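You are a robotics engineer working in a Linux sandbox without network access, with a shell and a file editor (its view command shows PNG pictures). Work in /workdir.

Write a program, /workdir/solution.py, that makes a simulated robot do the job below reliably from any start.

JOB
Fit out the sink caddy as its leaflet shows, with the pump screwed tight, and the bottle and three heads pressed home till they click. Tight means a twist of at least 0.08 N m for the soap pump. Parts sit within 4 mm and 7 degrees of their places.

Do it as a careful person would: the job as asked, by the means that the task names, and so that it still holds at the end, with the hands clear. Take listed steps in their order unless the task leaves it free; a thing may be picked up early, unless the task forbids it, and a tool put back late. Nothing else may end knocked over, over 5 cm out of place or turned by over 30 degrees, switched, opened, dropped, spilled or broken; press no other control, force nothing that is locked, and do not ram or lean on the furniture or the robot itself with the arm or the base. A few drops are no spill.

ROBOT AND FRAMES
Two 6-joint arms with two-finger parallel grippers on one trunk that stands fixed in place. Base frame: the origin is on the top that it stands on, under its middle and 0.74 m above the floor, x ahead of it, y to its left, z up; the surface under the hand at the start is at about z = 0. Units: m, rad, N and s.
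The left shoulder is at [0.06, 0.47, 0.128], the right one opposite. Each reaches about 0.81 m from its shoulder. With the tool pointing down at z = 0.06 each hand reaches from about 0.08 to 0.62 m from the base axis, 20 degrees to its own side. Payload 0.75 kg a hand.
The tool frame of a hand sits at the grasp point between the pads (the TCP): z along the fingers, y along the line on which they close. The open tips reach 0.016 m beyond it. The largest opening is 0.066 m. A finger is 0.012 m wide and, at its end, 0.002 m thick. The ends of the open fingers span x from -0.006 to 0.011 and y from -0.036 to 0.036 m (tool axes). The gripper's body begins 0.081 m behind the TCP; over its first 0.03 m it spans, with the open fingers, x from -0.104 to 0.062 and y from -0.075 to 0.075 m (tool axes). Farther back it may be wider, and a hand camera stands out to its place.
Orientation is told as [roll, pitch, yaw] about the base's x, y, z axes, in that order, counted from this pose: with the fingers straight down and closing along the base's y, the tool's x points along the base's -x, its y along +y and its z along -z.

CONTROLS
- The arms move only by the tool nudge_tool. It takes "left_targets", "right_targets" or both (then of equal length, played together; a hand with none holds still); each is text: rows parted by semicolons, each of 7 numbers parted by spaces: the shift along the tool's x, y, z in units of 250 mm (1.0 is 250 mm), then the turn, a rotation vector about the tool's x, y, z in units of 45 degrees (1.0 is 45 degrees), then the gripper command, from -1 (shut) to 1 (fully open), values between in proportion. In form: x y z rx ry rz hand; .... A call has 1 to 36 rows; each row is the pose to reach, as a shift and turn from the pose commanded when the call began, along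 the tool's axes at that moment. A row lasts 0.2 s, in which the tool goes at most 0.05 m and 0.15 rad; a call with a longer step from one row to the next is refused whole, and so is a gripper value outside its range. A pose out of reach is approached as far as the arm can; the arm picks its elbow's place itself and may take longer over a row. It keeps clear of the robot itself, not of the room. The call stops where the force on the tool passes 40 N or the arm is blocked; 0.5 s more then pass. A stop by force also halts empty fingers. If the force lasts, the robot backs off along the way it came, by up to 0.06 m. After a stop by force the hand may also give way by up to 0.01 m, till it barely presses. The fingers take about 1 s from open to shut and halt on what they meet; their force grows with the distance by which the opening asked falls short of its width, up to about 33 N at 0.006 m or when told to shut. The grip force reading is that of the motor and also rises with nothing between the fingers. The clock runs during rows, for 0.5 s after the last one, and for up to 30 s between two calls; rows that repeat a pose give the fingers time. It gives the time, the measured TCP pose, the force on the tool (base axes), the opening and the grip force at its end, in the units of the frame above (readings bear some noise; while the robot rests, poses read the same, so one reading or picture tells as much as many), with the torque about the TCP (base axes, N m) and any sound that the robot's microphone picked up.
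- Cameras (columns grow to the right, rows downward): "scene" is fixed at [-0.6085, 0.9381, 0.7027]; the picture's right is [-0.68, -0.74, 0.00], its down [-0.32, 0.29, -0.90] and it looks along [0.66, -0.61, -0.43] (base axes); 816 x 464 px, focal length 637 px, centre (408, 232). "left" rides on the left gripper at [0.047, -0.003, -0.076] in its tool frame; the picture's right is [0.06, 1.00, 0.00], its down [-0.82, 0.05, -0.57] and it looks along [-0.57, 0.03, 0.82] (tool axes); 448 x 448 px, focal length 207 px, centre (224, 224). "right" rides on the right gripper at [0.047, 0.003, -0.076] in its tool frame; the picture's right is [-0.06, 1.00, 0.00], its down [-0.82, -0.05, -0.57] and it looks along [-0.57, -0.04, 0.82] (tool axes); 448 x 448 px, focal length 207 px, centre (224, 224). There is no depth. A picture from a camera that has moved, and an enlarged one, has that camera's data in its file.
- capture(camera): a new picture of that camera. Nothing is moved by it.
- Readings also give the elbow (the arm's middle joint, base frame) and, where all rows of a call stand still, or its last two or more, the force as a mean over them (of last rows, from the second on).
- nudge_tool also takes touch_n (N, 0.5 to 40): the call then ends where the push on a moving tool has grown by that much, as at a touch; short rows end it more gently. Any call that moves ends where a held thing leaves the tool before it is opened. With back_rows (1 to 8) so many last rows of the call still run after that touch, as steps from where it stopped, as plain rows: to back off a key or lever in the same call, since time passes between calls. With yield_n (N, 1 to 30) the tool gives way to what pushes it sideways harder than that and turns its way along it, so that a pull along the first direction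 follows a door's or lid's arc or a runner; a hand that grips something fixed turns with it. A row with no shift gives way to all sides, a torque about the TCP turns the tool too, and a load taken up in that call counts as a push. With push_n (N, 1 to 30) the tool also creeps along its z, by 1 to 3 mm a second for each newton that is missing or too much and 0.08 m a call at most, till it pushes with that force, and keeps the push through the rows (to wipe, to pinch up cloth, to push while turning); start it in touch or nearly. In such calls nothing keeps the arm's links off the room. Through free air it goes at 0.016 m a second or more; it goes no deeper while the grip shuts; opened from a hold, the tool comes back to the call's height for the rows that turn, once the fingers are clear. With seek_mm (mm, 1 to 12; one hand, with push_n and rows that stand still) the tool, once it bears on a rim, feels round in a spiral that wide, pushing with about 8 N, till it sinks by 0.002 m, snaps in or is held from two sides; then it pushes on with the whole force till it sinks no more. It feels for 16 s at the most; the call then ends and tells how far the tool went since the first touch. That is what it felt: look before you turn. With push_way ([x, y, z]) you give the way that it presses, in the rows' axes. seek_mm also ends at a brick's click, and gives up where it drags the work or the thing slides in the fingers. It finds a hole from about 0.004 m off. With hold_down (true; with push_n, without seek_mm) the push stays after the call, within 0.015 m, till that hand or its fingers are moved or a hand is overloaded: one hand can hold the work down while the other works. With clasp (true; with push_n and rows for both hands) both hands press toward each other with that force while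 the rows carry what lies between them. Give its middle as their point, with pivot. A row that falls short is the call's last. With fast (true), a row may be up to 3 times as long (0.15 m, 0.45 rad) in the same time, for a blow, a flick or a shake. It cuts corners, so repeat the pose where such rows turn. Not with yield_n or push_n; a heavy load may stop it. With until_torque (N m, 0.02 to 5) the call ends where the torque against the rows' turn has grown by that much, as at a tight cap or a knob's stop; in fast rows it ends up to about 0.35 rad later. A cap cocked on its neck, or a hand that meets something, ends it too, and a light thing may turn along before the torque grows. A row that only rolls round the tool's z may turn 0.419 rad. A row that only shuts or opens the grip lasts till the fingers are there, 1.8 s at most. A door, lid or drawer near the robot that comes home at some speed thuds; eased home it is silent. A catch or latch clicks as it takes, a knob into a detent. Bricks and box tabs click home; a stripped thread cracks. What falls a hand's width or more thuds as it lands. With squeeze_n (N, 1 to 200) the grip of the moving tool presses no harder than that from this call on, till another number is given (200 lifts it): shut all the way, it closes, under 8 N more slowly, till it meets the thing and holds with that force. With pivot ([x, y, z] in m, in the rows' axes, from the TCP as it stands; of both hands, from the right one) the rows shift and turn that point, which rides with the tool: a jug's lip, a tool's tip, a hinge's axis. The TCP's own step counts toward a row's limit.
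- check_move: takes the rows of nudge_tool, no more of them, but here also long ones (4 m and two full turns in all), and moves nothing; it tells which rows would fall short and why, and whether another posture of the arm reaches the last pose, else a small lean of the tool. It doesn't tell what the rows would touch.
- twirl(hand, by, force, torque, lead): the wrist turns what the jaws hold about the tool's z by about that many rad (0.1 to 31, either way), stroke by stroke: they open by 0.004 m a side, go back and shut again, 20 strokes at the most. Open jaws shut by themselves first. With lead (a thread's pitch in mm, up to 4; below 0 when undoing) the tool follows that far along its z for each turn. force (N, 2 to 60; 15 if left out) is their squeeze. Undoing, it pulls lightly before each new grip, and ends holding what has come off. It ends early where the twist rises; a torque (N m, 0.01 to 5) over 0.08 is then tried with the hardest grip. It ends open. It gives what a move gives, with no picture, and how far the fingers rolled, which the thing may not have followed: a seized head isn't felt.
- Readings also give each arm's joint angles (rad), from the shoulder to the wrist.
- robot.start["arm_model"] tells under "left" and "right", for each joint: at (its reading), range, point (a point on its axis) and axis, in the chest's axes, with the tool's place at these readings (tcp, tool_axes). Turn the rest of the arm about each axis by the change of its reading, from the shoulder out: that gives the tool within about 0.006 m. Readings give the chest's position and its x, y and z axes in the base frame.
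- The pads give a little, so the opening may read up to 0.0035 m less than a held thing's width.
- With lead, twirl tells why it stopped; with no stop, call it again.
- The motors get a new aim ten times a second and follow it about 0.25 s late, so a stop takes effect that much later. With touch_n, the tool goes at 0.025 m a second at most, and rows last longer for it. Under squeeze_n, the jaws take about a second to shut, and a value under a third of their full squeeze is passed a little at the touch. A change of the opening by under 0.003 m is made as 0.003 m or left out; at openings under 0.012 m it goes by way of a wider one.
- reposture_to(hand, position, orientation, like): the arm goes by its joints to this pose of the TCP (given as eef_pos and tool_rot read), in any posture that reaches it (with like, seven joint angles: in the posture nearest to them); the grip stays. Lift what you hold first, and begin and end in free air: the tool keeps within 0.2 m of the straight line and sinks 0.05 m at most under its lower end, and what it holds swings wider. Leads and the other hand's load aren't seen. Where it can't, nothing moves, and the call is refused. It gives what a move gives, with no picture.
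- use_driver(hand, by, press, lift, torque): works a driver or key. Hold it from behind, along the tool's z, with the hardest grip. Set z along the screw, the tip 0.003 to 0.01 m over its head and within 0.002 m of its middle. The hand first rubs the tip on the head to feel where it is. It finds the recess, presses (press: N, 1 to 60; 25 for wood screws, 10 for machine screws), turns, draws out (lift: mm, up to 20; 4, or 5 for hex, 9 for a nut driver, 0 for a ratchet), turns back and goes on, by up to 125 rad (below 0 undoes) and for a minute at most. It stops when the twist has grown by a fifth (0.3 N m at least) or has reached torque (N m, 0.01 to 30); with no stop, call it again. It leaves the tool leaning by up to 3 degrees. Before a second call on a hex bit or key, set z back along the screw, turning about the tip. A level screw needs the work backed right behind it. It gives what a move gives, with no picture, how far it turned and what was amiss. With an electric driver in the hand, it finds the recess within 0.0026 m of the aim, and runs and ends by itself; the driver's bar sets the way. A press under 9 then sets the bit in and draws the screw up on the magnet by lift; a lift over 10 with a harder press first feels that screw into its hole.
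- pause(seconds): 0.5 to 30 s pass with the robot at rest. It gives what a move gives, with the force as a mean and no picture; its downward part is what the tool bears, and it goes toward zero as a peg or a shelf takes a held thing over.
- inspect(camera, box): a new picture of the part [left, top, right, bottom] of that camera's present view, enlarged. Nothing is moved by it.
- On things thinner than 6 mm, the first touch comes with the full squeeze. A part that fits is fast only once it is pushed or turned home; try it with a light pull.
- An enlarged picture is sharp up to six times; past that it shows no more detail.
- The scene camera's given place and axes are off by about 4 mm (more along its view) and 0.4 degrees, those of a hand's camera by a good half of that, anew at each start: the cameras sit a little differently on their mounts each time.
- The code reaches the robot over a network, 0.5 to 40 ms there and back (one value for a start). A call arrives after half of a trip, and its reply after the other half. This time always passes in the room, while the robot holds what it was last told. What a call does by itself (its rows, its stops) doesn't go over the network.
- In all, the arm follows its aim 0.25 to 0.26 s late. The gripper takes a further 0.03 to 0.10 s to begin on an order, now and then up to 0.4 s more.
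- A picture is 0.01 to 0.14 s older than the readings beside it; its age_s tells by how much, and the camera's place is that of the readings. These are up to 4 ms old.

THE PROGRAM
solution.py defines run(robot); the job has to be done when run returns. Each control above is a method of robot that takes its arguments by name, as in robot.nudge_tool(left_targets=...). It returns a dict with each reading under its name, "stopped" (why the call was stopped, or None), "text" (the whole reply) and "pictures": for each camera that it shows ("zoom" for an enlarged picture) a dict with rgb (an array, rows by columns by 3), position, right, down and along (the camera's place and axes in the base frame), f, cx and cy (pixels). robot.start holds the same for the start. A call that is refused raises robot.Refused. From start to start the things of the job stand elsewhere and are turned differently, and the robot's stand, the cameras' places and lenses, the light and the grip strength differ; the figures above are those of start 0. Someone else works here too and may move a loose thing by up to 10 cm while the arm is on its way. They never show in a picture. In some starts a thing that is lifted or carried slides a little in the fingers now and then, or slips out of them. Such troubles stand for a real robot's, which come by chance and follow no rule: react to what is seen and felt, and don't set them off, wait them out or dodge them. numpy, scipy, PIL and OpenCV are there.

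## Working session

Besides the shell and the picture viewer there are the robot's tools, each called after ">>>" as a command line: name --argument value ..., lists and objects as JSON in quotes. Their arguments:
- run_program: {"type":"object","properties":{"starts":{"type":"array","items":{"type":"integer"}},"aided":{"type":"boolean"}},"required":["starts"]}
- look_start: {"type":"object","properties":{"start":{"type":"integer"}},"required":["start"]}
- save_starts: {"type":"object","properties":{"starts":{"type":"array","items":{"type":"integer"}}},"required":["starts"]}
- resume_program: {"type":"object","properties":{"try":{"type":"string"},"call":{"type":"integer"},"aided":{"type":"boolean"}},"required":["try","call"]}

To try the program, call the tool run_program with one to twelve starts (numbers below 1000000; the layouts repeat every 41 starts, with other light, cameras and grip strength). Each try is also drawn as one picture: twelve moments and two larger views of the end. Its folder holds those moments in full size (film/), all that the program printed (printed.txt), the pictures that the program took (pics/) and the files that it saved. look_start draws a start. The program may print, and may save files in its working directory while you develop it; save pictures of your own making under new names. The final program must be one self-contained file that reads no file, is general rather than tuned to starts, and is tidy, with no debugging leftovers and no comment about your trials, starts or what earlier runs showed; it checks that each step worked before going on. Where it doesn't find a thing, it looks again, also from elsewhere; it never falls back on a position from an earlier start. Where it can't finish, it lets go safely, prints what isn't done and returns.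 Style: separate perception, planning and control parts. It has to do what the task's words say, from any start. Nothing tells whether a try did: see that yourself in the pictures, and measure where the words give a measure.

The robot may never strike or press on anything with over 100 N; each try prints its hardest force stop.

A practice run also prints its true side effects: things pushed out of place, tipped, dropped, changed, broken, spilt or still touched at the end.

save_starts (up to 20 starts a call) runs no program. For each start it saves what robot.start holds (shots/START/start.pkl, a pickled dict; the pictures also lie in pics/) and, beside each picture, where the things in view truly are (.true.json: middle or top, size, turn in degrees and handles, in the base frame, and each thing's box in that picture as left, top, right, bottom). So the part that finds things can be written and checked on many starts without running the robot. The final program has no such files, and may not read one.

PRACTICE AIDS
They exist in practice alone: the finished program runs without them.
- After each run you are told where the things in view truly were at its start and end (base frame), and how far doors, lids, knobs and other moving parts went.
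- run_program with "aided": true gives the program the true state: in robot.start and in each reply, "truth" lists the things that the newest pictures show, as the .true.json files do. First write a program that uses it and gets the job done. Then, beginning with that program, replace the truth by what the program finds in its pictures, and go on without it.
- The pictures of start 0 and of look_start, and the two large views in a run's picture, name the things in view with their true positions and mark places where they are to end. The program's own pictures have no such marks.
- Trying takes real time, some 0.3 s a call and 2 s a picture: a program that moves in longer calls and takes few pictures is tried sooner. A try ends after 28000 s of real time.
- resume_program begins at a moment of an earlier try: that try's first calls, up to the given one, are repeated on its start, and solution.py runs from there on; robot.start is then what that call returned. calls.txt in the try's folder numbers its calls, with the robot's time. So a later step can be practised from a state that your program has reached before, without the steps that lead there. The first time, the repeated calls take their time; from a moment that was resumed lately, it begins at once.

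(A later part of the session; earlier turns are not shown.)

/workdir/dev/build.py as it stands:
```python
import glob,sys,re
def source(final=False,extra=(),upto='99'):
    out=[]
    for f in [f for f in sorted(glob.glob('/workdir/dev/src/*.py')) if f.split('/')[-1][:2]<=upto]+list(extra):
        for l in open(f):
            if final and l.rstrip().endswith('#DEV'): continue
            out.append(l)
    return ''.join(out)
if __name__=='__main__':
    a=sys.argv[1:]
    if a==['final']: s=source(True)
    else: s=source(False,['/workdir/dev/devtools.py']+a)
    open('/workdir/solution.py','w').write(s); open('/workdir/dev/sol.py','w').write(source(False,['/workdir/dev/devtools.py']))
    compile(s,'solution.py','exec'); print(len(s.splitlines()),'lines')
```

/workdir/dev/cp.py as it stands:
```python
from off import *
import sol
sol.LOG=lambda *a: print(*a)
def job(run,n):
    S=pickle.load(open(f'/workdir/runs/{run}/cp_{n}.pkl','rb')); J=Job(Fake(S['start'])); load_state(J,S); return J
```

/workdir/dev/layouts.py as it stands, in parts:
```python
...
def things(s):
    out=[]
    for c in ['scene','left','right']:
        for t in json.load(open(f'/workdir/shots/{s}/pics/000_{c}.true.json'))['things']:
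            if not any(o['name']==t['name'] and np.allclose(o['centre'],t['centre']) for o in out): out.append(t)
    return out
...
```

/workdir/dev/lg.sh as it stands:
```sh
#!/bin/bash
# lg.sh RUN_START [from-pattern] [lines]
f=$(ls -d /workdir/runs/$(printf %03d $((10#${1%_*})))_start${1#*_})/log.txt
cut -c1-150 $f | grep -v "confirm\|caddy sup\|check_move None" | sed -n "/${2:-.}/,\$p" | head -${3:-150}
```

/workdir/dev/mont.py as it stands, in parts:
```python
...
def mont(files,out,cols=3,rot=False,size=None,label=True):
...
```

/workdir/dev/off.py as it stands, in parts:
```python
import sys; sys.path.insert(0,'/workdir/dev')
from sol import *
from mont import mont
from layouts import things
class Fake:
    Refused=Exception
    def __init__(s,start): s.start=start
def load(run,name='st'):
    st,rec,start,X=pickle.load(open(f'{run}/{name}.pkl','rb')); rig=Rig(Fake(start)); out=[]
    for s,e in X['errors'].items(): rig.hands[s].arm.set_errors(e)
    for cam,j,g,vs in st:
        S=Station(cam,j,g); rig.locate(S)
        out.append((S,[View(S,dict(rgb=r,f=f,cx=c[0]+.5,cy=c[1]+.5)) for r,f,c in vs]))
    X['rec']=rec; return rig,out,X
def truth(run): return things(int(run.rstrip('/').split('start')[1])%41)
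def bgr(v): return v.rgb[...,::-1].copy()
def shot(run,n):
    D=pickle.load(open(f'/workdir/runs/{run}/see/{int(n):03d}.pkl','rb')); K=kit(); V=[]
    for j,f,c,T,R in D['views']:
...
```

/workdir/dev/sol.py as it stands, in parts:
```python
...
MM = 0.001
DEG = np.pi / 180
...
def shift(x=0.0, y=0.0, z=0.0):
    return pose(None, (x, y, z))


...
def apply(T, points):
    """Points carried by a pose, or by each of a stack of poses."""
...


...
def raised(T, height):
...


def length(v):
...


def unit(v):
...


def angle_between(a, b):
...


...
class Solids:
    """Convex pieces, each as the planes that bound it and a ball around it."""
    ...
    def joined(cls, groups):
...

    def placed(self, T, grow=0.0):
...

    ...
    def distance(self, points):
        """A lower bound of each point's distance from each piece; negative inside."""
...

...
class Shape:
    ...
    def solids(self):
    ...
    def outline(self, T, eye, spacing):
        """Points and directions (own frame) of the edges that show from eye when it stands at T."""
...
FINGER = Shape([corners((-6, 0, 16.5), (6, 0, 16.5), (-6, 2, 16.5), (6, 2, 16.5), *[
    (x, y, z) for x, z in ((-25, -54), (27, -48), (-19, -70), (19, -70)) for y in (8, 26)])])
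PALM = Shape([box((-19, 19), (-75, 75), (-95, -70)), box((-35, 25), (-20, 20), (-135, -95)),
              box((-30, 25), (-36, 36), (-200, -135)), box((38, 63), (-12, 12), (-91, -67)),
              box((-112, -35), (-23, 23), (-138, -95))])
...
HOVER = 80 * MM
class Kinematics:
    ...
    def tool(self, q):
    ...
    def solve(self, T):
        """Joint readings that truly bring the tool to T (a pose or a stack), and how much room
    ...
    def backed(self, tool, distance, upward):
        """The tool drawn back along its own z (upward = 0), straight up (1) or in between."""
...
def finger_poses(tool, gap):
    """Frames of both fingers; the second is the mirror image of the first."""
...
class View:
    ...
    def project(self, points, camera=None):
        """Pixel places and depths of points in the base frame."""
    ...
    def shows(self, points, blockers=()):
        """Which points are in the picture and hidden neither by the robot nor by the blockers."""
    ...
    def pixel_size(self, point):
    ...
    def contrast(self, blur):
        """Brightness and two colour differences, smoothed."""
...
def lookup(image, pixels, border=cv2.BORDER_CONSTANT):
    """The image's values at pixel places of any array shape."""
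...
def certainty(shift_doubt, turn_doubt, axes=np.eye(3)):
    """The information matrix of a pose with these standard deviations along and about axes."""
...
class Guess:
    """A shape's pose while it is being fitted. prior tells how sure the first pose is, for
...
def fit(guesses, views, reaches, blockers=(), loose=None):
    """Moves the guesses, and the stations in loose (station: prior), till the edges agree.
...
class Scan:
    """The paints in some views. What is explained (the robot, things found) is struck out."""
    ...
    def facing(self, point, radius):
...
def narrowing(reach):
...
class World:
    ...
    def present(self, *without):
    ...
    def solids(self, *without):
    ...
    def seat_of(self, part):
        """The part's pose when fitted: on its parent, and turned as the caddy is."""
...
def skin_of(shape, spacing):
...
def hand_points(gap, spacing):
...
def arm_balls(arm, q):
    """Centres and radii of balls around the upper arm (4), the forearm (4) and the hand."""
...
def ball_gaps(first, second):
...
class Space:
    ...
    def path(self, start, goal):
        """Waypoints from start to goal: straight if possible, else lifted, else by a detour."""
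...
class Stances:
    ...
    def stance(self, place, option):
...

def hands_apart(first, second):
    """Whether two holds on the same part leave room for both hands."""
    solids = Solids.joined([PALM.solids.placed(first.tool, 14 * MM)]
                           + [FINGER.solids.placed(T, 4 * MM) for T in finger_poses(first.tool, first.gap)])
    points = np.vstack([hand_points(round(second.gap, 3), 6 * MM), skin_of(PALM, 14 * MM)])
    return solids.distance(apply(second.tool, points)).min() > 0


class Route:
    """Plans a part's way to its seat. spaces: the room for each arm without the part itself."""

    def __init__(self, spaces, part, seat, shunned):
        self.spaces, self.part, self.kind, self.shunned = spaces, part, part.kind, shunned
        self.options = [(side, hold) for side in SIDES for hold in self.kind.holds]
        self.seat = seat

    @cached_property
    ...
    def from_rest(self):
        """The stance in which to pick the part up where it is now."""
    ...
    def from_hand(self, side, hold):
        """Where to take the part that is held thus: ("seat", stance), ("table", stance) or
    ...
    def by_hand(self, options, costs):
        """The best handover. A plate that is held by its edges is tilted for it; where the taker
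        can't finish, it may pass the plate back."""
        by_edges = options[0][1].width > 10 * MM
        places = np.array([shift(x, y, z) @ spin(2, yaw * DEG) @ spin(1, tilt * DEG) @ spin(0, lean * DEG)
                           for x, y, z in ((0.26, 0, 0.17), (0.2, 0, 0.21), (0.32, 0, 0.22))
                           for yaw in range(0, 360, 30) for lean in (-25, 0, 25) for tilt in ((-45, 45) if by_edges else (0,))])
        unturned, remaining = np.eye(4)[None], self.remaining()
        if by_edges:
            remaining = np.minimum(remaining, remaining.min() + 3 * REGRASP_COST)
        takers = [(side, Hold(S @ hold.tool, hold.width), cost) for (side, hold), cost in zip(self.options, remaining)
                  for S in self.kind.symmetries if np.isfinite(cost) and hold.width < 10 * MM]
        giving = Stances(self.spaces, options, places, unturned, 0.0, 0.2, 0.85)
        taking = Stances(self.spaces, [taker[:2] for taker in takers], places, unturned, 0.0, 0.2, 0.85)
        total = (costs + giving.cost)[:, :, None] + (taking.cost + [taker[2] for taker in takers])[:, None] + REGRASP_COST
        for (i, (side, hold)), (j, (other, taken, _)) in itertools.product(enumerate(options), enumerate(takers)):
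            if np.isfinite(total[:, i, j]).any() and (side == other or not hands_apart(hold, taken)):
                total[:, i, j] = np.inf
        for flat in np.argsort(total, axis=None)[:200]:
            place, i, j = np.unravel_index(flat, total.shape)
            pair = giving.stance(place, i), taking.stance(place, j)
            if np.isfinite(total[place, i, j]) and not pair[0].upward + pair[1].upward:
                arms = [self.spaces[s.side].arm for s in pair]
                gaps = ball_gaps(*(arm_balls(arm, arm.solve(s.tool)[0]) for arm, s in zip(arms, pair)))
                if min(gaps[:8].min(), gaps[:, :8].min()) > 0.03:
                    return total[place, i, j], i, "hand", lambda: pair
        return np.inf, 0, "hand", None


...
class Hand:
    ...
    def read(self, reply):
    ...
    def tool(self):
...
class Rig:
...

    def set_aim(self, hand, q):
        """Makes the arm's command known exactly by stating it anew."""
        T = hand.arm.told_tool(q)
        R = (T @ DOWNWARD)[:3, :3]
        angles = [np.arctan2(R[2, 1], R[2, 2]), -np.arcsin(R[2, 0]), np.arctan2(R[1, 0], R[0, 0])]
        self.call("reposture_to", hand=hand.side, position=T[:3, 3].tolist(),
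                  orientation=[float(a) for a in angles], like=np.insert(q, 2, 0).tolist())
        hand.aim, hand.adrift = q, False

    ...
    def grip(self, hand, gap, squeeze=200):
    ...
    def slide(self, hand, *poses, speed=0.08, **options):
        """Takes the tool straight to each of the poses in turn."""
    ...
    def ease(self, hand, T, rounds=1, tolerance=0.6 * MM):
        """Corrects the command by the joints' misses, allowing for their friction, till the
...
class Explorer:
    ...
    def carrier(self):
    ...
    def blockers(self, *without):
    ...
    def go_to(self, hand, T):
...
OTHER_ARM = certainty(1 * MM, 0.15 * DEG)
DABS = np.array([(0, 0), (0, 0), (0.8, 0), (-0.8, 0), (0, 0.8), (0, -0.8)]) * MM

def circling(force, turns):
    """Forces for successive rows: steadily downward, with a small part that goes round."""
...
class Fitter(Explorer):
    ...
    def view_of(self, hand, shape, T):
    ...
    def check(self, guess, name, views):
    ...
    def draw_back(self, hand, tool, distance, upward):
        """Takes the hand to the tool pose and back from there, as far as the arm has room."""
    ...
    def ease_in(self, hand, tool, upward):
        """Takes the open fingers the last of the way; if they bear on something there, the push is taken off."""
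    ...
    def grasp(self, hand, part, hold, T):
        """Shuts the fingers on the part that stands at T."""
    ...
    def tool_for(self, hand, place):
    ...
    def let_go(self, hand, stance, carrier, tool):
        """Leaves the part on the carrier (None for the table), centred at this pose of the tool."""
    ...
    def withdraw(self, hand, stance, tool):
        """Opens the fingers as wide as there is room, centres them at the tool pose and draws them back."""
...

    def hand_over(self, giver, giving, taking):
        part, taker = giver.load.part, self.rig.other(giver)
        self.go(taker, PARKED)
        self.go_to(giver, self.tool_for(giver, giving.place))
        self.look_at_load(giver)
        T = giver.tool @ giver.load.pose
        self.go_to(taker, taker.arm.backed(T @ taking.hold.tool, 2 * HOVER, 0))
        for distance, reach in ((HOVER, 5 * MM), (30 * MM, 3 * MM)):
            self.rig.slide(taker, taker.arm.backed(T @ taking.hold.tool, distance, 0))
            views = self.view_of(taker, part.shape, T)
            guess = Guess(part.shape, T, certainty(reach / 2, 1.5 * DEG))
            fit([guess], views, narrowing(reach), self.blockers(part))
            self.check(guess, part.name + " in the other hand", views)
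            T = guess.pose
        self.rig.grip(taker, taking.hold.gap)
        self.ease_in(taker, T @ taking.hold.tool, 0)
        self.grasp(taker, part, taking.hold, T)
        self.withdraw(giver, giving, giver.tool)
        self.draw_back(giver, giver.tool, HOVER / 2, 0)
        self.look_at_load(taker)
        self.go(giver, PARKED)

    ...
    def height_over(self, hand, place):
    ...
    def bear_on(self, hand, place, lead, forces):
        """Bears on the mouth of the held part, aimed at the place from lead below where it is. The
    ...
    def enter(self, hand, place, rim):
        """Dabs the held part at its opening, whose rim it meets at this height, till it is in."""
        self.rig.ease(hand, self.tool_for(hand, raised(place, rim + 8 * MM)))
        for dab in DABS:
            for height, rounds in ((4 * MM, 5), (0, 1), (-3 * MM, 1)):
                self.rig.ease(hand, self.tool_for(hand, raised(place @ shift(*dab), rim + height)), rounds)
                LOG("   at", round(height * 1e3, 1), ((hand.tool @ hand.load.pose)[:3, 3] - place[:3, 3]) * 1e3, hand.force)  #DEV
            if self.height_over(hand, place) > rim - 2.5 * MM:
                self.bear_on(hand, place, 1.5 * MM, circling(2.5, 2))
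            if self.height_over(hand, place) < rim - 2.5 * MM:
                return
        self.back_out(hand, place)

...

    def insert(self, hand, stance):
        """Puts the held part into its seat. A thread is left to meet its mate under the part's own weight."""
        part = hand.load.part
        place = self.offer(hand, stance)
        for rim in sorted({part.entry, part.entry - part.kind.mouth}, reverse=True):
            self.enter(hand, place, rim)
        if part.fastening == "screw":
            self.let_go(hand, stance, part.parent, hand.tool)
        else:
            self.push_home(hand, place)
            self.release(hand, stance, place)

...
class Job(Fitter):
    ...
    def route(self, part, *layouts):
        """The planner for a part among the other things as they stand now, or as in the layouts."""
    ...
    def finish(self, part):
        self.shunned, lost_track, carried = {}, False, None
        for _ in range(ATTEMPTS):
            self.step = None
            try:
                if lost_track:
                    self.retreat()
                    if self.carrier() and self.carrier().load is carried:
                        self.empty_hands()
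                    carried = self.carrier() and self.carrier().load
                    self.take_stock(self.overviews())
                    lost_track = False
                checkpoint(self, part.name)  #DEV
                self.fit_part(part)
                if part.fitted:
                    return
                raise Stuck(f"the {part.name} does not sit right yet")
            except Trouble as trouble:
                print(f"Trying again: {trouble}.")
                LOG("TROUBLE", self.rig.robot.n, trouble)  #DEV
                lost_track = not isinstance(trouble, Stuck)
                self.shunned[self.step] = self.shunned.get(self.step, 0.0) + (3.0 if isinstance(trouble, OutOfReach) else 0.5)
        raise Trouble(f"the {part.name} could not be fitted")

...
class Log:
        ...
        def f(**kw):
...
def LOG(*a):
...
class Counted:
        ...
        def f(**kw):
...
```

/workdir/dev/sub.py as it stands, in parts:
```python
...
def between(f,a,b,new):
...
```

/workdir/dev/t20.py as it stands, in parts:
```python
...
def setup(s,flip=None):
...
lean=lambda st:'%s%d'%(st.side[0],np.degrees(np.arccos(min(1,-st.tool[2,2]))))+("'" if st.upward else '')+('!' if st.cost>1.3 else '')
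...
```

```bash
cd /workdir/dev; cat > ins.py <<'E'
import glob,re,sys,pickle,numpy as np,collections
np.set_printoptions(suppress=True,precision=1,linewidth=200)
S=collections.defaultdict(list)
for run in sorted(r for a in sys.argv[1:] for r in glob.glob('/workdir/runs/%03d_*'%int(a))):
    L=open(run+'/log.txt').read(); cp=pickle.load(open(sorted(glob.glob(run+'/cp_*.pkl'),key=lambda f:int(f.split('cp_')[1][:-4]))[-1],'rb')); R=cp['things']['caddy'][0][:3,:3]
    for m in re.finditer(r'route ([a-z ]+) seat[^\n]*\n +seat (\w+) lean (\d+)(.*?)(misfit|TROUBLE)',L,re.S):
        seg=m[4]; n=seg.count('at -3.0'); B=np.array([x.split() for x in re.findall(r'bear [\d.]+ \[(.*?)\]',seg)],float).reshape(-1,3)
        if not n: continue
        B=B[(B[:,2]<8)]; S[m[1].split()[-1] if m[1].endswith(('pad','divider','handle')) else m[1]].append((n if m[5]=='misfit' else -n,*((B[-1]@R)[:2] if len(B) else (np.nan,np.nan))))
for k,v in S.items():
    v=np.array(v); print(k,sorted(collections.Counter(v[:,0].astype(int).tolist()).items()),'sd',np.sqrt(np.nanmean(v[:,1:]**2,0)).round(2))
v=np.array(S['divider']); print(v[np.abs(v[:,0])>2].T)
E
python3 ins.py 56 60 61 62 63 2>&1 | grep -v Warn; ls
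```

```text
divider [(-6, 5), (1, 68), (2, 4), (3, 3), (4, 2)] sd [0.4 0.8]
bottle [(-6, 9), (1, 37), (2, 1)] sd [0.8 0.9]
pump [(2, 37), (3, 1)] sd [0.7 0.7]
pump head [(-6, 5), (1, 33), (2, 1)] sd [0.7 0.5]
handle [(1, 74), (2, 2), (4, 1)] sd [1.1 0.9]
dish head [(1, 34), (2, 2)] sd [0.9 1. ]
cup head [(1, 36)] sd [1.2 1.1]
pad [(1, 118), (2, 2)] sd [1.4 1.5]
[[ 4.   3.   3.  -6.  -6.   3.  -6.  -6.  -6.   4. ]
 [-0.4  0.2 -0.8  nan  nan  0.6  nan  nan  nan -0.5]
 [ 0.4 -0.5 -0.8  nan  nan -0.6  nan  nan  nan -0.3]]
__pycache__
base0.py
build.py
chain.py
cp.py
devtools.py
drops.py
ev.py
geo0.py
ins.py
layouts.py
leaf.py
lg.sh
m.png
meas.py
mont.py
mv.py
off.py
plan.py
plan0.png
plan1.png
planall.sh
resume.txt
see.py
sol.py
src
src_ctx7
src_ctx9
st0.pkl
st4.pkl
st9.pkl
sub.py
t1.py
t10.py
t11.py
t12.py
t13.py
t14.py
t15.py
t16.py
t17.py
t2.py
t20.py
t21.py
t22.py
t23.py
t24.py
t25.py
t3.py
t30.py
t31.py
t32.py
t33.py
t34.py
t35.py
t36.py
t37.py
t38.py
t39.py
t4.py
t40.py
t41.py
t42.py
t5.py
t6.py
t7.py
t8.py
x1.py
x10.py
x11.py
x12.py
x13.py
x2.py
x3.py
x4.py
x5.py
x6.py
x7.py
x8.py
x9.py
```

```bash
cd /workdir/dev; grep -c "  hand " ../runs/06*/log.txt ../runs/056*/log.txt | grep -v ":0"; cat planall.sh; head -40 t40.py; cat > /tmp/a.py <<'E'
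import sys; sys.path.insert(0,'/workdir/dev')
from cp import *
import re
sol.LOG=lambda *a:0
def clear(a,b):
    P=apply(b.tool,skin_of(PALM,4*MM)); S=PALM.solids.placed(a.tool); F=Solids.joined([FINGER.solids.placed(T) for T in finger_poses(a.tool,a.gap)]); H=apply(b.tool,hand_points(round(b.gap,3),3*MM))
    return S.distance(P).min()*1e3,min(F.distance(P).min(),S.distance(H).min())*1e3,F.distance(H).min()*1e3
for run in sorted(glob.glob('/workdir/runs/06[013]*')+glob.glob('/workdir/runs/056*')):
    L=open(run+'/log.txt').read()
    for m in re.finditer(r'CHECKPOINT picked (\d+).*\n +route (\w+ divider) hand.*\n(?:.*\n){1,6}?(.*(eased in|TROUBLE).*)',L):
        J=job(run.split('/')[-1],int(m[1])); p=J.world.things[m[2]]; h=J.carrier()
        try: purpose,(g,t)=J.route(p).from_hand(h.side,h.load.hold)
        except Exception as e: print(run[-11:],e); continue
        print(run[-11:],m[2][:3],g.side,'angle %d'%np.degrees(angle_between(g.tool[:3,2],t.tool[:3,2])),'x.x %.1f'%(g.tool[:3,0]@unit(t.tool[:3,2]-g.tool[:3,2])*-1),'%.1f'%(t.tool[:3,0]@unit(t.tool[:3,2]-g.tool[:3,2])),np.round(clear(g.hold,t.hold)),m[3].strip())
E
python3 /tmp/a.py
```

```text
../runs/061_start24/log.txt:2
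../runs/062_start30/log.txt:1
../runs/063_start27/log.txt:2
../runs/063_start35/log.txt:2
../runs/063_start36/log.txt:2
cd /workdir
(FLIP=0 python3 dev/t20.py $(seq 0 40) > /tmp/a.txt 2>&1 & FLIP=1 python3 dev/t20.py $(seq 0 40) > /tmp/b.txt 2>&1; wait)
for f in a b; do echo $f; grep -i "error" /tmp/$f.txt; grep FAIL /tmp/$f.txt | awk -F'|' '{split($1,a," "); printf "%s:",a[1]; for(i=1;i<=NF;i++) if($i~/FAIL/) printf " [%d]%s",i,$i; print ""}'; done
from off import *
import re
for run in sorted(glob.glob('/workdir/runs/06[01]_*')):
    L=open(run+'/log.txt').read(); out=[]
    for m in re.finditer(r'\[(\d+)\] ([a-z ]+) sup.*\n   misfit (.*)',L):
        D=shot(run.split('/')[-1],m[1]); W=World()
        for n,T in D['others'].items(): W.things[n].pose=T
        p=W.things[m[2]]; p.pose=D['pose']; old=np.array(W.misfit(p))/[MM,MM,DEG]
        seats=W.seat_of(p)@p.kind.symmetries; seat=seats[np.argmax(np.trace(inverse(p.pose)@seats,axis1=1,axis2=2))]
        a=fit_rider(p.shape,p.pose,D['views'],D['blockers'],5*MM); b=fit_rider(p.shape,seat,D['views'],D['blockers'],4*MM)
        p.pose=b.pose; new=np.array(W.misfit(p))/[MM,MM,DEG]
        if np.abs(old-new).max()>1.5: out.append('   %s %s: %s %.2f | seat %s %.2f'%(m[1],m[2],old.round(1),a.support,new.round(1),b.support))
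    print(run[-11:]); print(*out,sep='\n') if out else 0
061_start24 fir left angle 59 x.x 0.9 -0.9 [14. 40. 21.] eased in [-0.01  0.41 -1.11] [0.7 1.9 0.3]
061_start24 sec left angle 59 x.x 0.9 -0.9 [14. 40. 21.] eased in [-0.31 -0.1  -0.54] [ 0.   0.3 -1.8]
063_start27 sec left angle 59 x.x 0.9 -0.9 [14. 40. 21.] eased in [ 1.74 -0.13 -7.78] [-0.2  0.   1.4]
063_start35 fir left angle 59 x.x 0.9 -0.9 [14. 40. 21.] eased in [ 0.05 -0.43 -0.56] [-0.2  0.8  1.3]
063_start35 sec left angle 59 x.x 0.9 -0.9 [14. 40. 21.] eased in [-2.12  0.59  0.09] [ 0.4  1.5 -0.1]
063_start36 fir left angle 55 x.x -0.9 0.9 [26. 23. 17.] TROUBLE 132 there is no free way for the arm
```

```bash
cd /workdir/dev; cat t20.py; cat sub.py
```

```text
from off import *
import sol
sol.LOG=lambda *a:None
def setup(s,flip=None):
    start=pickle.load(open(f'/workdir/shots/{s}/start.pkl','rb')); job=Job(Counted(Fake(start))); W=job.world; P=true_poses(things(s)); rng=np.random.default_rng(s)
    W.edges=(-0.66,0.7)
    for n,T in P.items():
        if n in('pump','bottle','cup head') and (rng.random()<.5 if flip is None else flip): c=apply(T,W.things[n].shape.centre); T=shift(*c)@spin(2,np.pi)@shift(*-c)@T
        W.things[n].pose=T
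        if 'divider' in n: W.things[n].rider_of=W.block
    for h in job.hands: h.q=PARKED
    return job
lean=lambda st:'%s%d'%(st.side[0],np.degrees(np.arccos(min(1,-st.tool[2,2]))))+("'" if st.upward else '')+('!' if st.cost>1.3 else '')
def sim(s,flip=None,until=None):
    job=setup(s,flip); W=job.world; out=[]; t0=time.time()
    if W.caddy.pose is None: return print(s,'no caddy')
    for p in W.loose():
        o=job.in_the_way(p)
        if o:
            later=job.route(o,W.layout(o),W.planned(o)); now=job.route(o,W.layout(o))
            try: i,st=later.aside(now.options,now.starts.cost[0]); o.pose=st.place; print(s,'ASIDE',o.name,'for',p.name,lean(now.starts.stance(0,i)),lean(st))
            except Trouble: print(s,'ASIDE FAIL',o.name)
    for p in W.parts:
        if p.name==until: return job
        seat=W.seat_of(p); txt=''
        if p.pose is None: p.pose=seat; out.append('?'); continue
        try:
            held=None
            for k in range(8):
                if held is None: st=job.route(p).from_rest(); txt+=lean(st); held=(st.side,st.hold); p.pose=p.rider_of=None
                what,st=job.route(p).from_hand(*held)
                if what=='seat': txt+='>'+lean(st); break
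                if what=='table': txt+='>'+lean(st)+'_'; p.pose=st.place; held=None
                else: txt+='>'+lean(st[0])+'='+lean(st[1]); held=(st[1].side,st[1].hold)
            p.pose=seat; p.rider_of=p.parent
            if p.name=='pump': txt+=' T'; txt+=lean(job.route(p).for_turning())
        except Trouble as e: txt+='FAIL'
        p.pose=seat; p.rider_of=p.parent; out.append(txt)
    print(s,'%.0fs'%(time.time()-t0),' | '.join(out),flush=True)
if __name__=='__main__':
    fl={'0':False,'1':True}.get(os.environ.get('FLIP'))
    for s in map(int,sys.argv[1:]): sim(s,fl)
def path(f):
    if not f.endswith('.py'): f += '.py'
    return '/workdir/dev/' + (f if f.startswith('dev') else 'src/' + f)
def sub(f,a,b,n=1):
    p=path(f); s=open(p).read(); assert s.count(a)>=1,(f,a); s=s.replace(a,b) if n==0 else s.replace(a,b,n); open(p,'w').write(s)
def between(f,a,b,new):
    p=path(f); s=open(p).read(); i=s.index(a); j=s.index(b,i) if b else len(s); open(p,'w').write(s[:i]+new+s[j:])
```

```bash
cd /workdir; cp -r dev/src dev/src_ctx10; python3 - <<'E'
import sys; sys.path.insert(0,'dev'); from sub import *
between('55_regrasp','def hands_apart','class Route','''def crowding(first, second):
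    """What it costs that the hands come close in two holds on the same part; infinite if they might touch."""
    palm, fingers = PALM.solids.placed(first.tool), Solids.joined([FINGER.solids.placed(T) for T in finger_poses(first.tool, first.gap)])
    points = apply(second.tool, np.vstack([hand_points(round(second.gap, 3), 6 * MM), skin_of(PALM, 14 * MM)]))
    gap = palm.distance(points).min()
    return 60 * max(55 * MM - gap, 0) if gap > 20 * MM and fingers.distance(points).min() > 4 * MM else np.inf


''')
between('55_regrasp','''            if np.isfinite(total[:, i, j]).any() and (side''',None,'''            if np.isfinite(total[:, i, j]).any():
                total[:, i, j] += np.inf if side == other else crowding(hold, taken)
        for flat in np.argsort(total, axis=None)[:200]:
            place, i, j = np.unravel_index(flat, total.shape)
            pair = giving.stance(place, i), taking.stance(place, j)
            if np.isfinite(total[place, i, j]) and self.can_meet(*pair):
                return total[place, i, j], i, "hand", lambda: pair
        return np.inf, 0, "hand", None

    def can_meet(self, giving, taking):
        """Whether the taker can come straight at the giver from a distance, with the arms well apart."""
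        giver, taker = self.spaces[giving.side].arm, self.spaces[taking.side].arm
        q, room = taker.solve(np.array([taking.tool, taker.backed(taking.tool, 2 * HOVER, 0)]))
        near, far = ball_gaps(arm_balls(giver, giver.solve(giving.tool)[0]), arm_balls(taker, q))
        return not giving.upward + taking.upward and room.min() > 0.02 and min(near[:8].min(), near[:, :8].min(), far.min()) > 0.03
''')
between('85_skills','''        self.go_to(taker, taker.arm.backed(T @ taking.hold.tool, 2 * HOVER, 0))''','''        self.withdraw(giver, giving''','''        self.go_to(taker, taker.arm.backed(T @ taking.hold.tool, 2 * HOVER, 0))
        try:
            self.take_over(taker, part, taking.hold, T)
        except Trouble:
            self.draw_back(taker, taker.tool, 1.5 * HOVER, 0)
            raise
''')
sub('85_skills','''    def hand_over(self''','''    def take_over(self, hand, part, hold, T):
        """Closes in on a part that the other hand holds about at T, and grips it."""
        for distance, reach in ((HOVER, 5 * MM), (30 * MM, 3 * MM)):
            self.rig.slide(hand, hand.arm.backed(T @ hold.tool, distance, 0))
            views = self.view_of(hand, part.shape, T)
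            guess = Guess(part.shape, T, certainty(reach / 2, 1.5 * DEG))
            fit([guess], views, narrowing(reach), self.blockers(part))
            self.check(guess, part.name + " in the other hand", views)
            T = guess.pose
        self.rig.grip(hand, hold.gap)
        self.ease_in(hand, T @ hold.tool, 0)
        self.grasp(hand, part, hold, T)

    def hand_over(self''')
sub('85_skills','DABS = np.array([(0, 0), (0, 0), (0.8, 0), (-0.8, 0), (0, 0.8), (0, -0.8)]) * MM','DABS = np.array([(0, 0), (0, 0), (0.9, 0), (-0.9, 0), (0, 0.9), (0, -0.9), (1.8, 0), (-1.8, 0)]) * MM')
between('85_skills','''        for dab in DABS:''','''            if self.height_over(hand, place) < rim - 2.5 * MM:
                return''','''        for aim in (place @ shift(*dab) for dab in DABS):
            for height, rounds in ((4 * MM, 5), (0, 1), (-3 * MM, 1)):
                self.rig.ease(hand, self.tool_for(hand, raised(aim, rim + height)), rounds)
                LOG("   at", round(height * 1e3, 1), ((hand.tool @ hand.load.pose)[:3, 3] - place[:3, 3]) * 1e3, hand.force)  #DEV
            for progress in (-np.inf, 0.7 * MM, 1.5 * MM):
                if progress < rim - self.height_over(hand, place) < 2.5 * MM:
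                    self.bear_on(hand, aim, 1.5 * MM, circling(2.5, 2))
''')
sub('85_skills','''    def insert(self, hand, stance):
        """Puts the held part into its seat. A thread is left to meet its mate under the part's own weight."""''','''    def let_settle(self, hand, stance, place):
        """Centres the held part and slackens the grip, so that its thread meets the mate under its own weight."""
        self.rig.ease(hand, self.tool_for(hand, raised(place, self.height_over(hand, place))), 3, 1 * MM)
        LOG("   settle", ((hand.tool @ hand.load.pose)[:3, 3] - place[:3, 3]) * 1e3, hand.force)  #DEV
        part, tool = hand.load.part, hand.tool
        for gap in hand.gap + np.array([-3, 0.2]) * MM:
            self.rig.grip(hand, gap)
        self.let_go(hand, stance, part.parent, tool)

    def insert(self, hand, stance):
        """Puts the held part into its seat."""''')
sub('85_skills','''            self.let_go(hand, stance, part.parent, hand.tool)
        else:
            self.push_home''','''            self.let_settle(hand, stance, place)
        else:
            self.push_home''')
sub('90_job','''                lost_track = not isinstance(trouble, Stuck)
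''','''                lost_track = not isinstance(trouble, Stuck)
                self.rig.doubt_aims()
''')
sub('70_control','''    def set_aim(self''','''    def doubt_aims(self):
        """After a stop the robot may have changed the command of either arm."""
        for hand in self.hands.values():
            hand.adrift = True

    def set_aim(self''')
E
python3 dev/build.py; cat > dev/t43.py <<'E'
from t20 import *
def gap(a,b):
    return PALM.solids.placed(a.tool).distance(apply(b.tool,np.vstack([hand_points(round(b.gap,3),6*MM),skin_of(PALM,14*MM)]))).min()*1e3
for s in map(int,sys.argv[1:]):
    job=setup(s); W=job.world; out=[]
    for p in W.parts[:2]:
        seat=W.seat_of(p); txt=''; held=None
        if p.pose is None: p.pose=seat; continue
        try:
            for k in range(5):
                if held is None: st=job.route(p).from_rest(); txt+=lean(st); held=(st.side,st.hold); p.pose=p.rider_of=None
                what,st=job.route(p).from_hand(*held)
                if what=='seat': txt+='>'+lean(st); break
                txt+='>'+lean(st[0])+'='+lean(st[1])+'(%d)'%gap(st[0].hold,st[1].hold); held=(st[1].side,st[1].hold)
        except Trouble as e: txt+='FAIL'
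        p.pose=seat; p.rider_of=p.parent; out.append(txt)
    if any('=' in t or 'FAIL' in t for t in out): print(s,out,flush=True)
E
cd dev; (python3 t43.py $(seq 0 20) > /tmp/a.txt 2>&1 & python3 t43.py $(seq 21 40) > /tmp/b.txt 2>&1; wait); cat /tmp/a.txt /tmp/b.txt
```

```text
2949 lines
24 ['l41>l41=r42(57)>r42', 'l41>l41=r42(57)>r42']
27 ['l29>l29=r54(62)>r54', 'l42>l42']
35 ['l29>l29=r54(62)>r54', 'l54>l54!']
36 ['l41>l41=r42(57)>r42', 'r54!>r54']
```

```bash
cd /workdir; python3 dev/drops.py 62 | cut -c1-130; dev/lg.sh 63_22 "left the tool" 22; grep -l "left the tool\|slipped" runs/0[56]*/printed.txt
```

```text
062_start28
  first divider  cp  245 from [421  88 143] -> ([0.421, 0.058, 0.044], 90) FAILED 5
  bottle         cp  908 from [227 -50  90] -> ([0.311, -0.59, 0.027], 90) FAILED 5
  cup handle     cp 1399 from [ 390 -228  143] -> ([0.394, -0.228, 0.064], 0) ok 0
  dish head      cp 1579 from [ 360 -118  197] -> ([0.361, -0.123, 0.134], 27) FAILED 5
  cup head       cp 2180 from [ 277 -284  125] -> ([0.124, -0.78, 0.017], 89) FAILED 5
  blue pad       cp 2782 from [302 258  57] -> ([0.267, 0.365, 0.265], 59) ok 1
062_start29
  first divider  cp  246 from [341  46 137] -> ([0.353, 0.04, 0.07], 23) FAILED 5
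  bottle         cp 1282 from [210 -69 139] -> ([0.173, -0.014, 0.027], 90) FAILED 1
  dish head      cp 1569 from [269 -85 167] -> ([0.305, -0.091, 0.062], 85) FAILED 5
  cup head       cp 2173 from [ 181 -144  168] -> None ok 0
  yellow pad     cp 2446 from [220 116 258] -> ([0.187, 0.027, 0.013], 90) ok 1
062_start30
  first divider  cp  191 from [330 -15 118] -> ([0.338, -0.015, 0.038], 0) ok 0
  second divider cp  270 from [426 305 147] -> ([0.497, 0.316, 0.002], 90) ok 0
  bottle         cp  425 from [244  97 170] -> ([0.23, -0.05, 0.027], 90) ok 0
  pump head      cp  690 from [256 -44 126] -> ([0.278, -0.066, 0.011], 180) FAILED 5
  dish handle    cp 1064 from [ 395 -221  138] -> ([0.423, -0.167, 0.013], 90) FAILED 5
  cup handle     cp 1452 from [ 380 -228  147] -> ([0.42, -0.204, 0.029], 74) FAILED 5
  blue pad       cp 1893 from [565 284 313] -> ([0.443, 0.242, 0.285], 15) ok 1
  red pad        cp 2257 from [177 -61  92] -> ([0.15, -0.054, 0.013], 90) ok 0
062_start31
  first divider  cp  248 from [339 -36 129] -> ([0.349, -0.037, 0.07], 1) FAILED 5
  bottle         cp  898 from [184  43  74] -> ([0.22, 0.03, 0.027], 90) ok 0
  pump head      cp 1222 from [ 265 -137  124] -> ([0.264, -0.042, 0.01], 90) FAILED 5
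  dish head      cp 1291 from [ 347 -315   60] -> ([0.333, -0.326, 0.02], 71) ok 0
  cup handle     cp 1924 from [ 343 -290  143] -> ([0.184, -0.378, 0.012], 92) FAILED 5
  yellow pad     cp 2903 from [284 146  95] -> ([0.232, 0.123, 0.013], 90) FAILED 5
062_start32
  first divider  cp  350 from [280 -57 116] -> ([0.288, -0.056, 0.061], 12) ok 1
  bottle         cp  527 from [140 227  58] -> ([0.095, 0.245, 0.027], 90) ok 2
  pump           cp  797 from [304  60 172] -> ([0.344, 0.199, 0.017], 90) FAILED 6
  pump head      cp 1006 from [407 -52 105] -> ([0.494, -0.078, 0.013], 90) FAILED 5
  cup handle     cp 1385 from [ 468 -267  119] -> ([0.31, -0.473, 0.27], 3) ok 1
  dish head      cp 1580 from [ 344 -309  109] -> ([0.344, -0.309, 0.022], 0) ok 0
  cup head       cp 1755 from [ 188 -269  128] -> ([0.003, -0.305, -0.72], 90) FAILED 5
  blue pad       cp 2363 from [ 89 209  82] -> ([0.1, 0.32, 0.233], 17) ok 1
  red pad        cp 3026 from [297 -79 202] -> ([0.282, -0.073, 0.053], 180) ok 1
062_start33
  first divider  cp  303 from [332  59 146] -> ([0.336, 0.08, 0.057], 60) FAILED 5
  second divider cp  852 from [345 129 165] -> ([0.333, 0.073, 0.044], 90) FAILED 5
  bottle         cp 1451 from [184 -82  89] -> ([0.101, -0.128, 0.027], 90) FAILED 5
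  cup handle     cp 1905 from [ 344 -229  156] -> ([0.31, -0.472, 0.274], 2) ok 1
  dish head      cp 2202 from [ 265 -179  139] -> ([-0.078, -0.315, 0.021], 92) FAILED 5
  cup head       cp 2803 from [ 315 -322   77] -> ([0.194, -0.397, 0.02], 90) ok 0
  blue pad       cp 2982 from [366 280  88] -> ([0.402, 0.367, 0.253], 11) ok 1
  yellow pad     cp 3310 from [154 176  89] -> ([0.143, 0.18, 0.013], 90) ok 2
   call 559 nudge_tool stopped in row 7 (right hand): the held thing left the tool; the commanded pose is now the measured one {'stopped in row 7 (rig
TROUBLE 559 stopped in row 7 (right hand): the held thing left the tool; the commanded pose is now the measured one
      candidate dish handle [[ 428.81 -192.77   12.84]] -118 0.94 0.89
   seek dish handle [ 428.81 -192.77   12.84]
CHECKPOINT dish handle 620 t 896.4 cpu 73
   route dish handle seat 2.53
   pick right lean 20 up 0.0 cost 1.02 [ 436.04 -178.23   20.36]
  [81] dish handle sup 0.99 seen 300 moved [-0. -0.  0.] mm [-0.   0.   0.1] deg
  [82] dish handle sup 0.99 seen 304 moved [-0.2 -0.1  0. ] mm [-0.  0. -0.] deg
   eased in [ 0.4  -0.22  0.06] [-3.9 -2.9 -0.4]
   grasp gap 0.017
  [83] dish handle in the hand sup 0.98 seen 300 moved [ 0.1  0.6 -0.3] mm [-1.3  0.6 -0.4] deg
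CHECKPOINT picked 634 t 918.5 cpu 78
   route dish handle seat 1.51
   seat right lean 70 up 0.0 cost 1.51 [ 341.09 -168.96   79.73]
  [84] dish handle in the hand sup 0.90 seen 302 moved [ 0.2 -0.  -0.2] mm [1.  0.8 0.1] deg
  [87] dish handle sup 0.92 seen 1216 moved [-0.1  0.1  0.1] mm [-0.1 -0.1  0.7] deg
   at 4.0 [-0.36  0.26 35.76] [ 0.9 -0.5  0.9]
   at 0.0 [-0.36 -0.12 32.26] [-0.2  0.7  0.3]
   at -3.0 [-0.68 -0.29 28.24] [-2.5 -1.8 -0.4]
   bear 2.0 [-0.15 -0.69 24.24] [-0.8  1.4  0.2] 0.017
   bear 2.0 [-0.21 -1.24 15.51] [-1.8  0.3  0.8] 0.017
runs/052_start23/printed.txt
runs/056_start22/printed.txt
runs/060_start11/printed.txt
runs/060_start8/printed.txt
runs/061_start27/printed.txt
runs/062_start28/printed.txt
runs/062_start32/printed.txt
runs/063_start22/printed.txt
runs/064_start37/printed.txt
```

```bash
cd /workdir; for r in 052_start23 056_start22 060_start11 060_start8 061_start27 063_start22; do echo == $r; grep -B7 -A3 -m1 "left the tool\|slipped" runs/$r/log.txt | grep "pick \|seat \|table \|hand \|TROUBLE\|seek" | grep -v "sup\|call" | cut -c1-120; grep -A12 -m1 "left the tool\|slipped" runs/$r/log.txt | grep seek | head -3; done
```

```text
== 052_start23
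== 056_start22
   route pump seat 1.55
   seat left lean 70 up 0.0 cost 1.55 [330.33  10.33 106.68]
TROUBLE 307 stopped in row 6 (left hand): the held thing left the tool; the commanded pose is now the measured one
== 060_start11
   route cup handle seat 0.01
   seat right lean 0 up 0.0 cost 0.01 [ 351.13 -183.66   94.  ]
TROUBLE 562 stopped in row 10 (right hand): the held thing left the tool; the commanded pose is now the measured one
   seek cup handle [ 390.66 -262.14   63.5 ]
== 060_start8
   route red pad table 3.41
   pick right lean 36 up 0.0 cost 0.66 [186.2  -92.13  32.45]
TROUBLE 958 the red pad has slipped out of the fingers
   seek leaflet None
   seek red pad [ 225.08 -101.69   12.4 ]
   seek leaflet None
== 061_start27
   route first divider seat 0.74
   seat left lean 42 up 0.0 cost 0.74 [ 222.44 -195.59   65.28]
TROUBLE 130 stopped in row 11 (left hand): the held thing left the tool; the commanded pose is now the measured one
== 063_start22
   route dish handle seat 0.01
   seat right lean 0 up 0.0 cost 0.01 [ 336.08 -163.81   83.  ]
TROUBLE 559 stopped in row 7 (right hand): the held thing left the tool; the commanded pose is now the measured one
   seek dish handle [ 428.81 -192.77   12.84]
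```

```bash
cd /workdir
cat > dev/src/42_hunt.py <<'E'


# ======================================================================================
# Perception: finding a fallen thing in any pose
# ======================================================================================

class Hunt:
    """The edges around a point that none of the known things accounts for. Each pixel holds its
    edge's strength and twice its direction as a complex number, so that clutter cancels out."""
    SPAN, STEP = 80 * MM, 10 * MM

    def __init__(self, scan, point, known, blockers):
        self.scan, self.point, self.blockers = scan, point, blockers
        self.views = sorted(scan.facing(point, 0), key=lambda view: -np.mean(view.shows(point + self.SPAN * BALL)))[:8]
        self.fields = [self.strange_edges(view, known) for view in self.views]

    def strange_edges(self, view, known):
        image = view.contrast(0.9)
        field = np.sum((cv2.Sobel(image, -1, 1, 0) + 1j * cv2.Sobel(image, -1, 0, 1)) ** 2, -1) / 64
        field /= np.abs(field) + 9
        strange = np.ones(field.shape, np.uint8)
        for shape, T in known:
            points = apply(T, shape.outline(T, view.eye, 1.5 * MM)[0])
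            pixels = view.project(points[view.shows(points, self.blockers)])[0].round().astype(int)
            strange[pixels[:, 1], pixels[:, 0]] = 0
        field *= cv2.erode(strange, np.ones((5, 5)))
        return np.float32(np.dstack([field.real, field.imag]))

    def blurred(self, width):
        return [cv2.GaussianBlur(field, (0, 0), width / view.pixel_size(self.point)) for view, field in zip(self.views, self.fields)]

    def agreement(self, shape, T, offsets, fields, spacing):
        """How well the edges agree with the shape at T, shifted by each of the offsets."""
        total = np.zeros(len(offsets))
        for view, field in zip(self.views, fields):
            points, ways = shape.outline(T, view.eye, spacing)
            points = apply(T, points)
            along = view.project(points + 1e-4 * ways @ T[:3, :3].T)[0] - view.project(points)[0]
            doubled = -np.square(unit(along) @ [1, 1j])
            values = lookup(field, view.project(offsets[:, None] + points)[0])
            total += values[..., 0] @ doubled.real + values[..., 1] @ doubled.imag
        return total
E
python3 - <<'E'
import sys; sys.path.insert(0,'dev'); from sub import *
sub('42_hunt','class Hunt:','BALL = unit(np.random.default_rng(0).normal(size=(60, 3)))\n\n\nclass Hunt:')
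E
python3 dev/build.py; cat > dev/hunt.py <<'E'
from cp import *
sol.LOG=lambda *a:0
CASES=[('062_start28',245,'first divider',(421,88),(421,58,44)),('062_start28',1579,'dish head',(360,-118),(361,-123,134)),('062_start29',246,'first divider',(341,46),(353,40,70)),
('062_start29',1569,'dish head',(269,-85),(305,-91,62)),('062_start30',690,'pump head',(256,-44),(278,-66,11)),('062_start30',1452,'cup handle',(380,-228),(420,-204,29)),
('062_start31',248,'first divider',(339,-36),(349,-37,70)),('062_start31',1222,'pump head',(265,-100),(264,-42,10)),('062_start31',1291,'dish head',(347,-315),(333,-326,20)),
('062_start32',1006,'pump head',(450,-52),(494,-78,13)),('062_start33',303,'first divider',(332,59),(336,80,57)),('062_start33',852,'second divider',(345,129),(333,73,44)),('063_start36',307,'first divider',(250,150),(274,178,35))]
def case(k):
    run,n,name,near,true=CASES[k]; J=job(run,n); s=J.surveys
    while not os.path.exists(f'/workdir/runs/{run}/st{s}.pkl'): s-=1
    rig,st,X=load('/workdir/runs/'+run,f'st{s}'); ov=[v for _,v in st]; W=J.world; p=W.things[name]; p.pose=p.rider_of=None
    return W,p,ov,np.array([*near,45])*MM,np.array(true)*MM
if __name__=='__main__':
    ims=[]
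    for k in map(int,sys.argv[1:]):
        W,p,ov,near,true=case(k); scan=Scan([v for g in ov for v in g[1:]])
        H=Hunt(scan,near,[(t.shape,t.pose) for t in W.present()],W.solids()); print(k,len(scan.facing(near,0)),len(H.views))
        for v,f in list(zip(H.views,H.fields))[:2]:
            u=v.project(true)[0].astype(int); a,b=np.clip(u-70,0,448-140)
            ims+=[bgr(v)[b:b+140,a:a+140],cv2.cvtColor(np.uint8(255*length(f)),cv2.COLOR_GRAY2BGR)[b:b+140,a:a+140]]
    mont(ims,'/workdir/dev/m.png',8,size=170)
E
cd dev; rm -f m.png; time python3 hunt.py 0 1 2 3 4 5 6 7 8 9 10 11
```

```text
2994 lines
0 4 4
1 5 5
2 4 4
3 4 4
4 5 5
5 4 4
6 5 5
7 3 3Traceback (most recent call last):
  File "/workdir/dev/hunt.py", line 15, in <module>
    W,p,ov,near,true=case(k); scan=Scan([v for g in ov for v in g[1:]])
                     ~~~~^^^
  File "/workdir/dev/hunt.py", line 8, in case
    run,n,name,near,true=CASES[k]; J=job(run,n); s=J.surveys
                                     ~~~^^^^^^^
  File "/workdir/dev/cp.py", line 5, in job
    S=pickle.load(open(f'/workdir/runs/{run}/cp_{n}.pkl','rb')); J=Job(Fake(S['start'])); load_state(J,S); return J
                  ~~~~^^^^^^^^^^^^^^^^^^^^^^^^^^^^^^^^^^^^^^^^
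FileNotFoundError: [Errno 2] No such file or directory: '/workdir/runs/062_start31/cp_1291.pkl'

real	0m7.714s
user	0m9.944s
sys	0m0.383s
```

View /workdir/dev/m.png

```text
The path /workdir/dev/m.png does not exist. Please provide a valid path.
```

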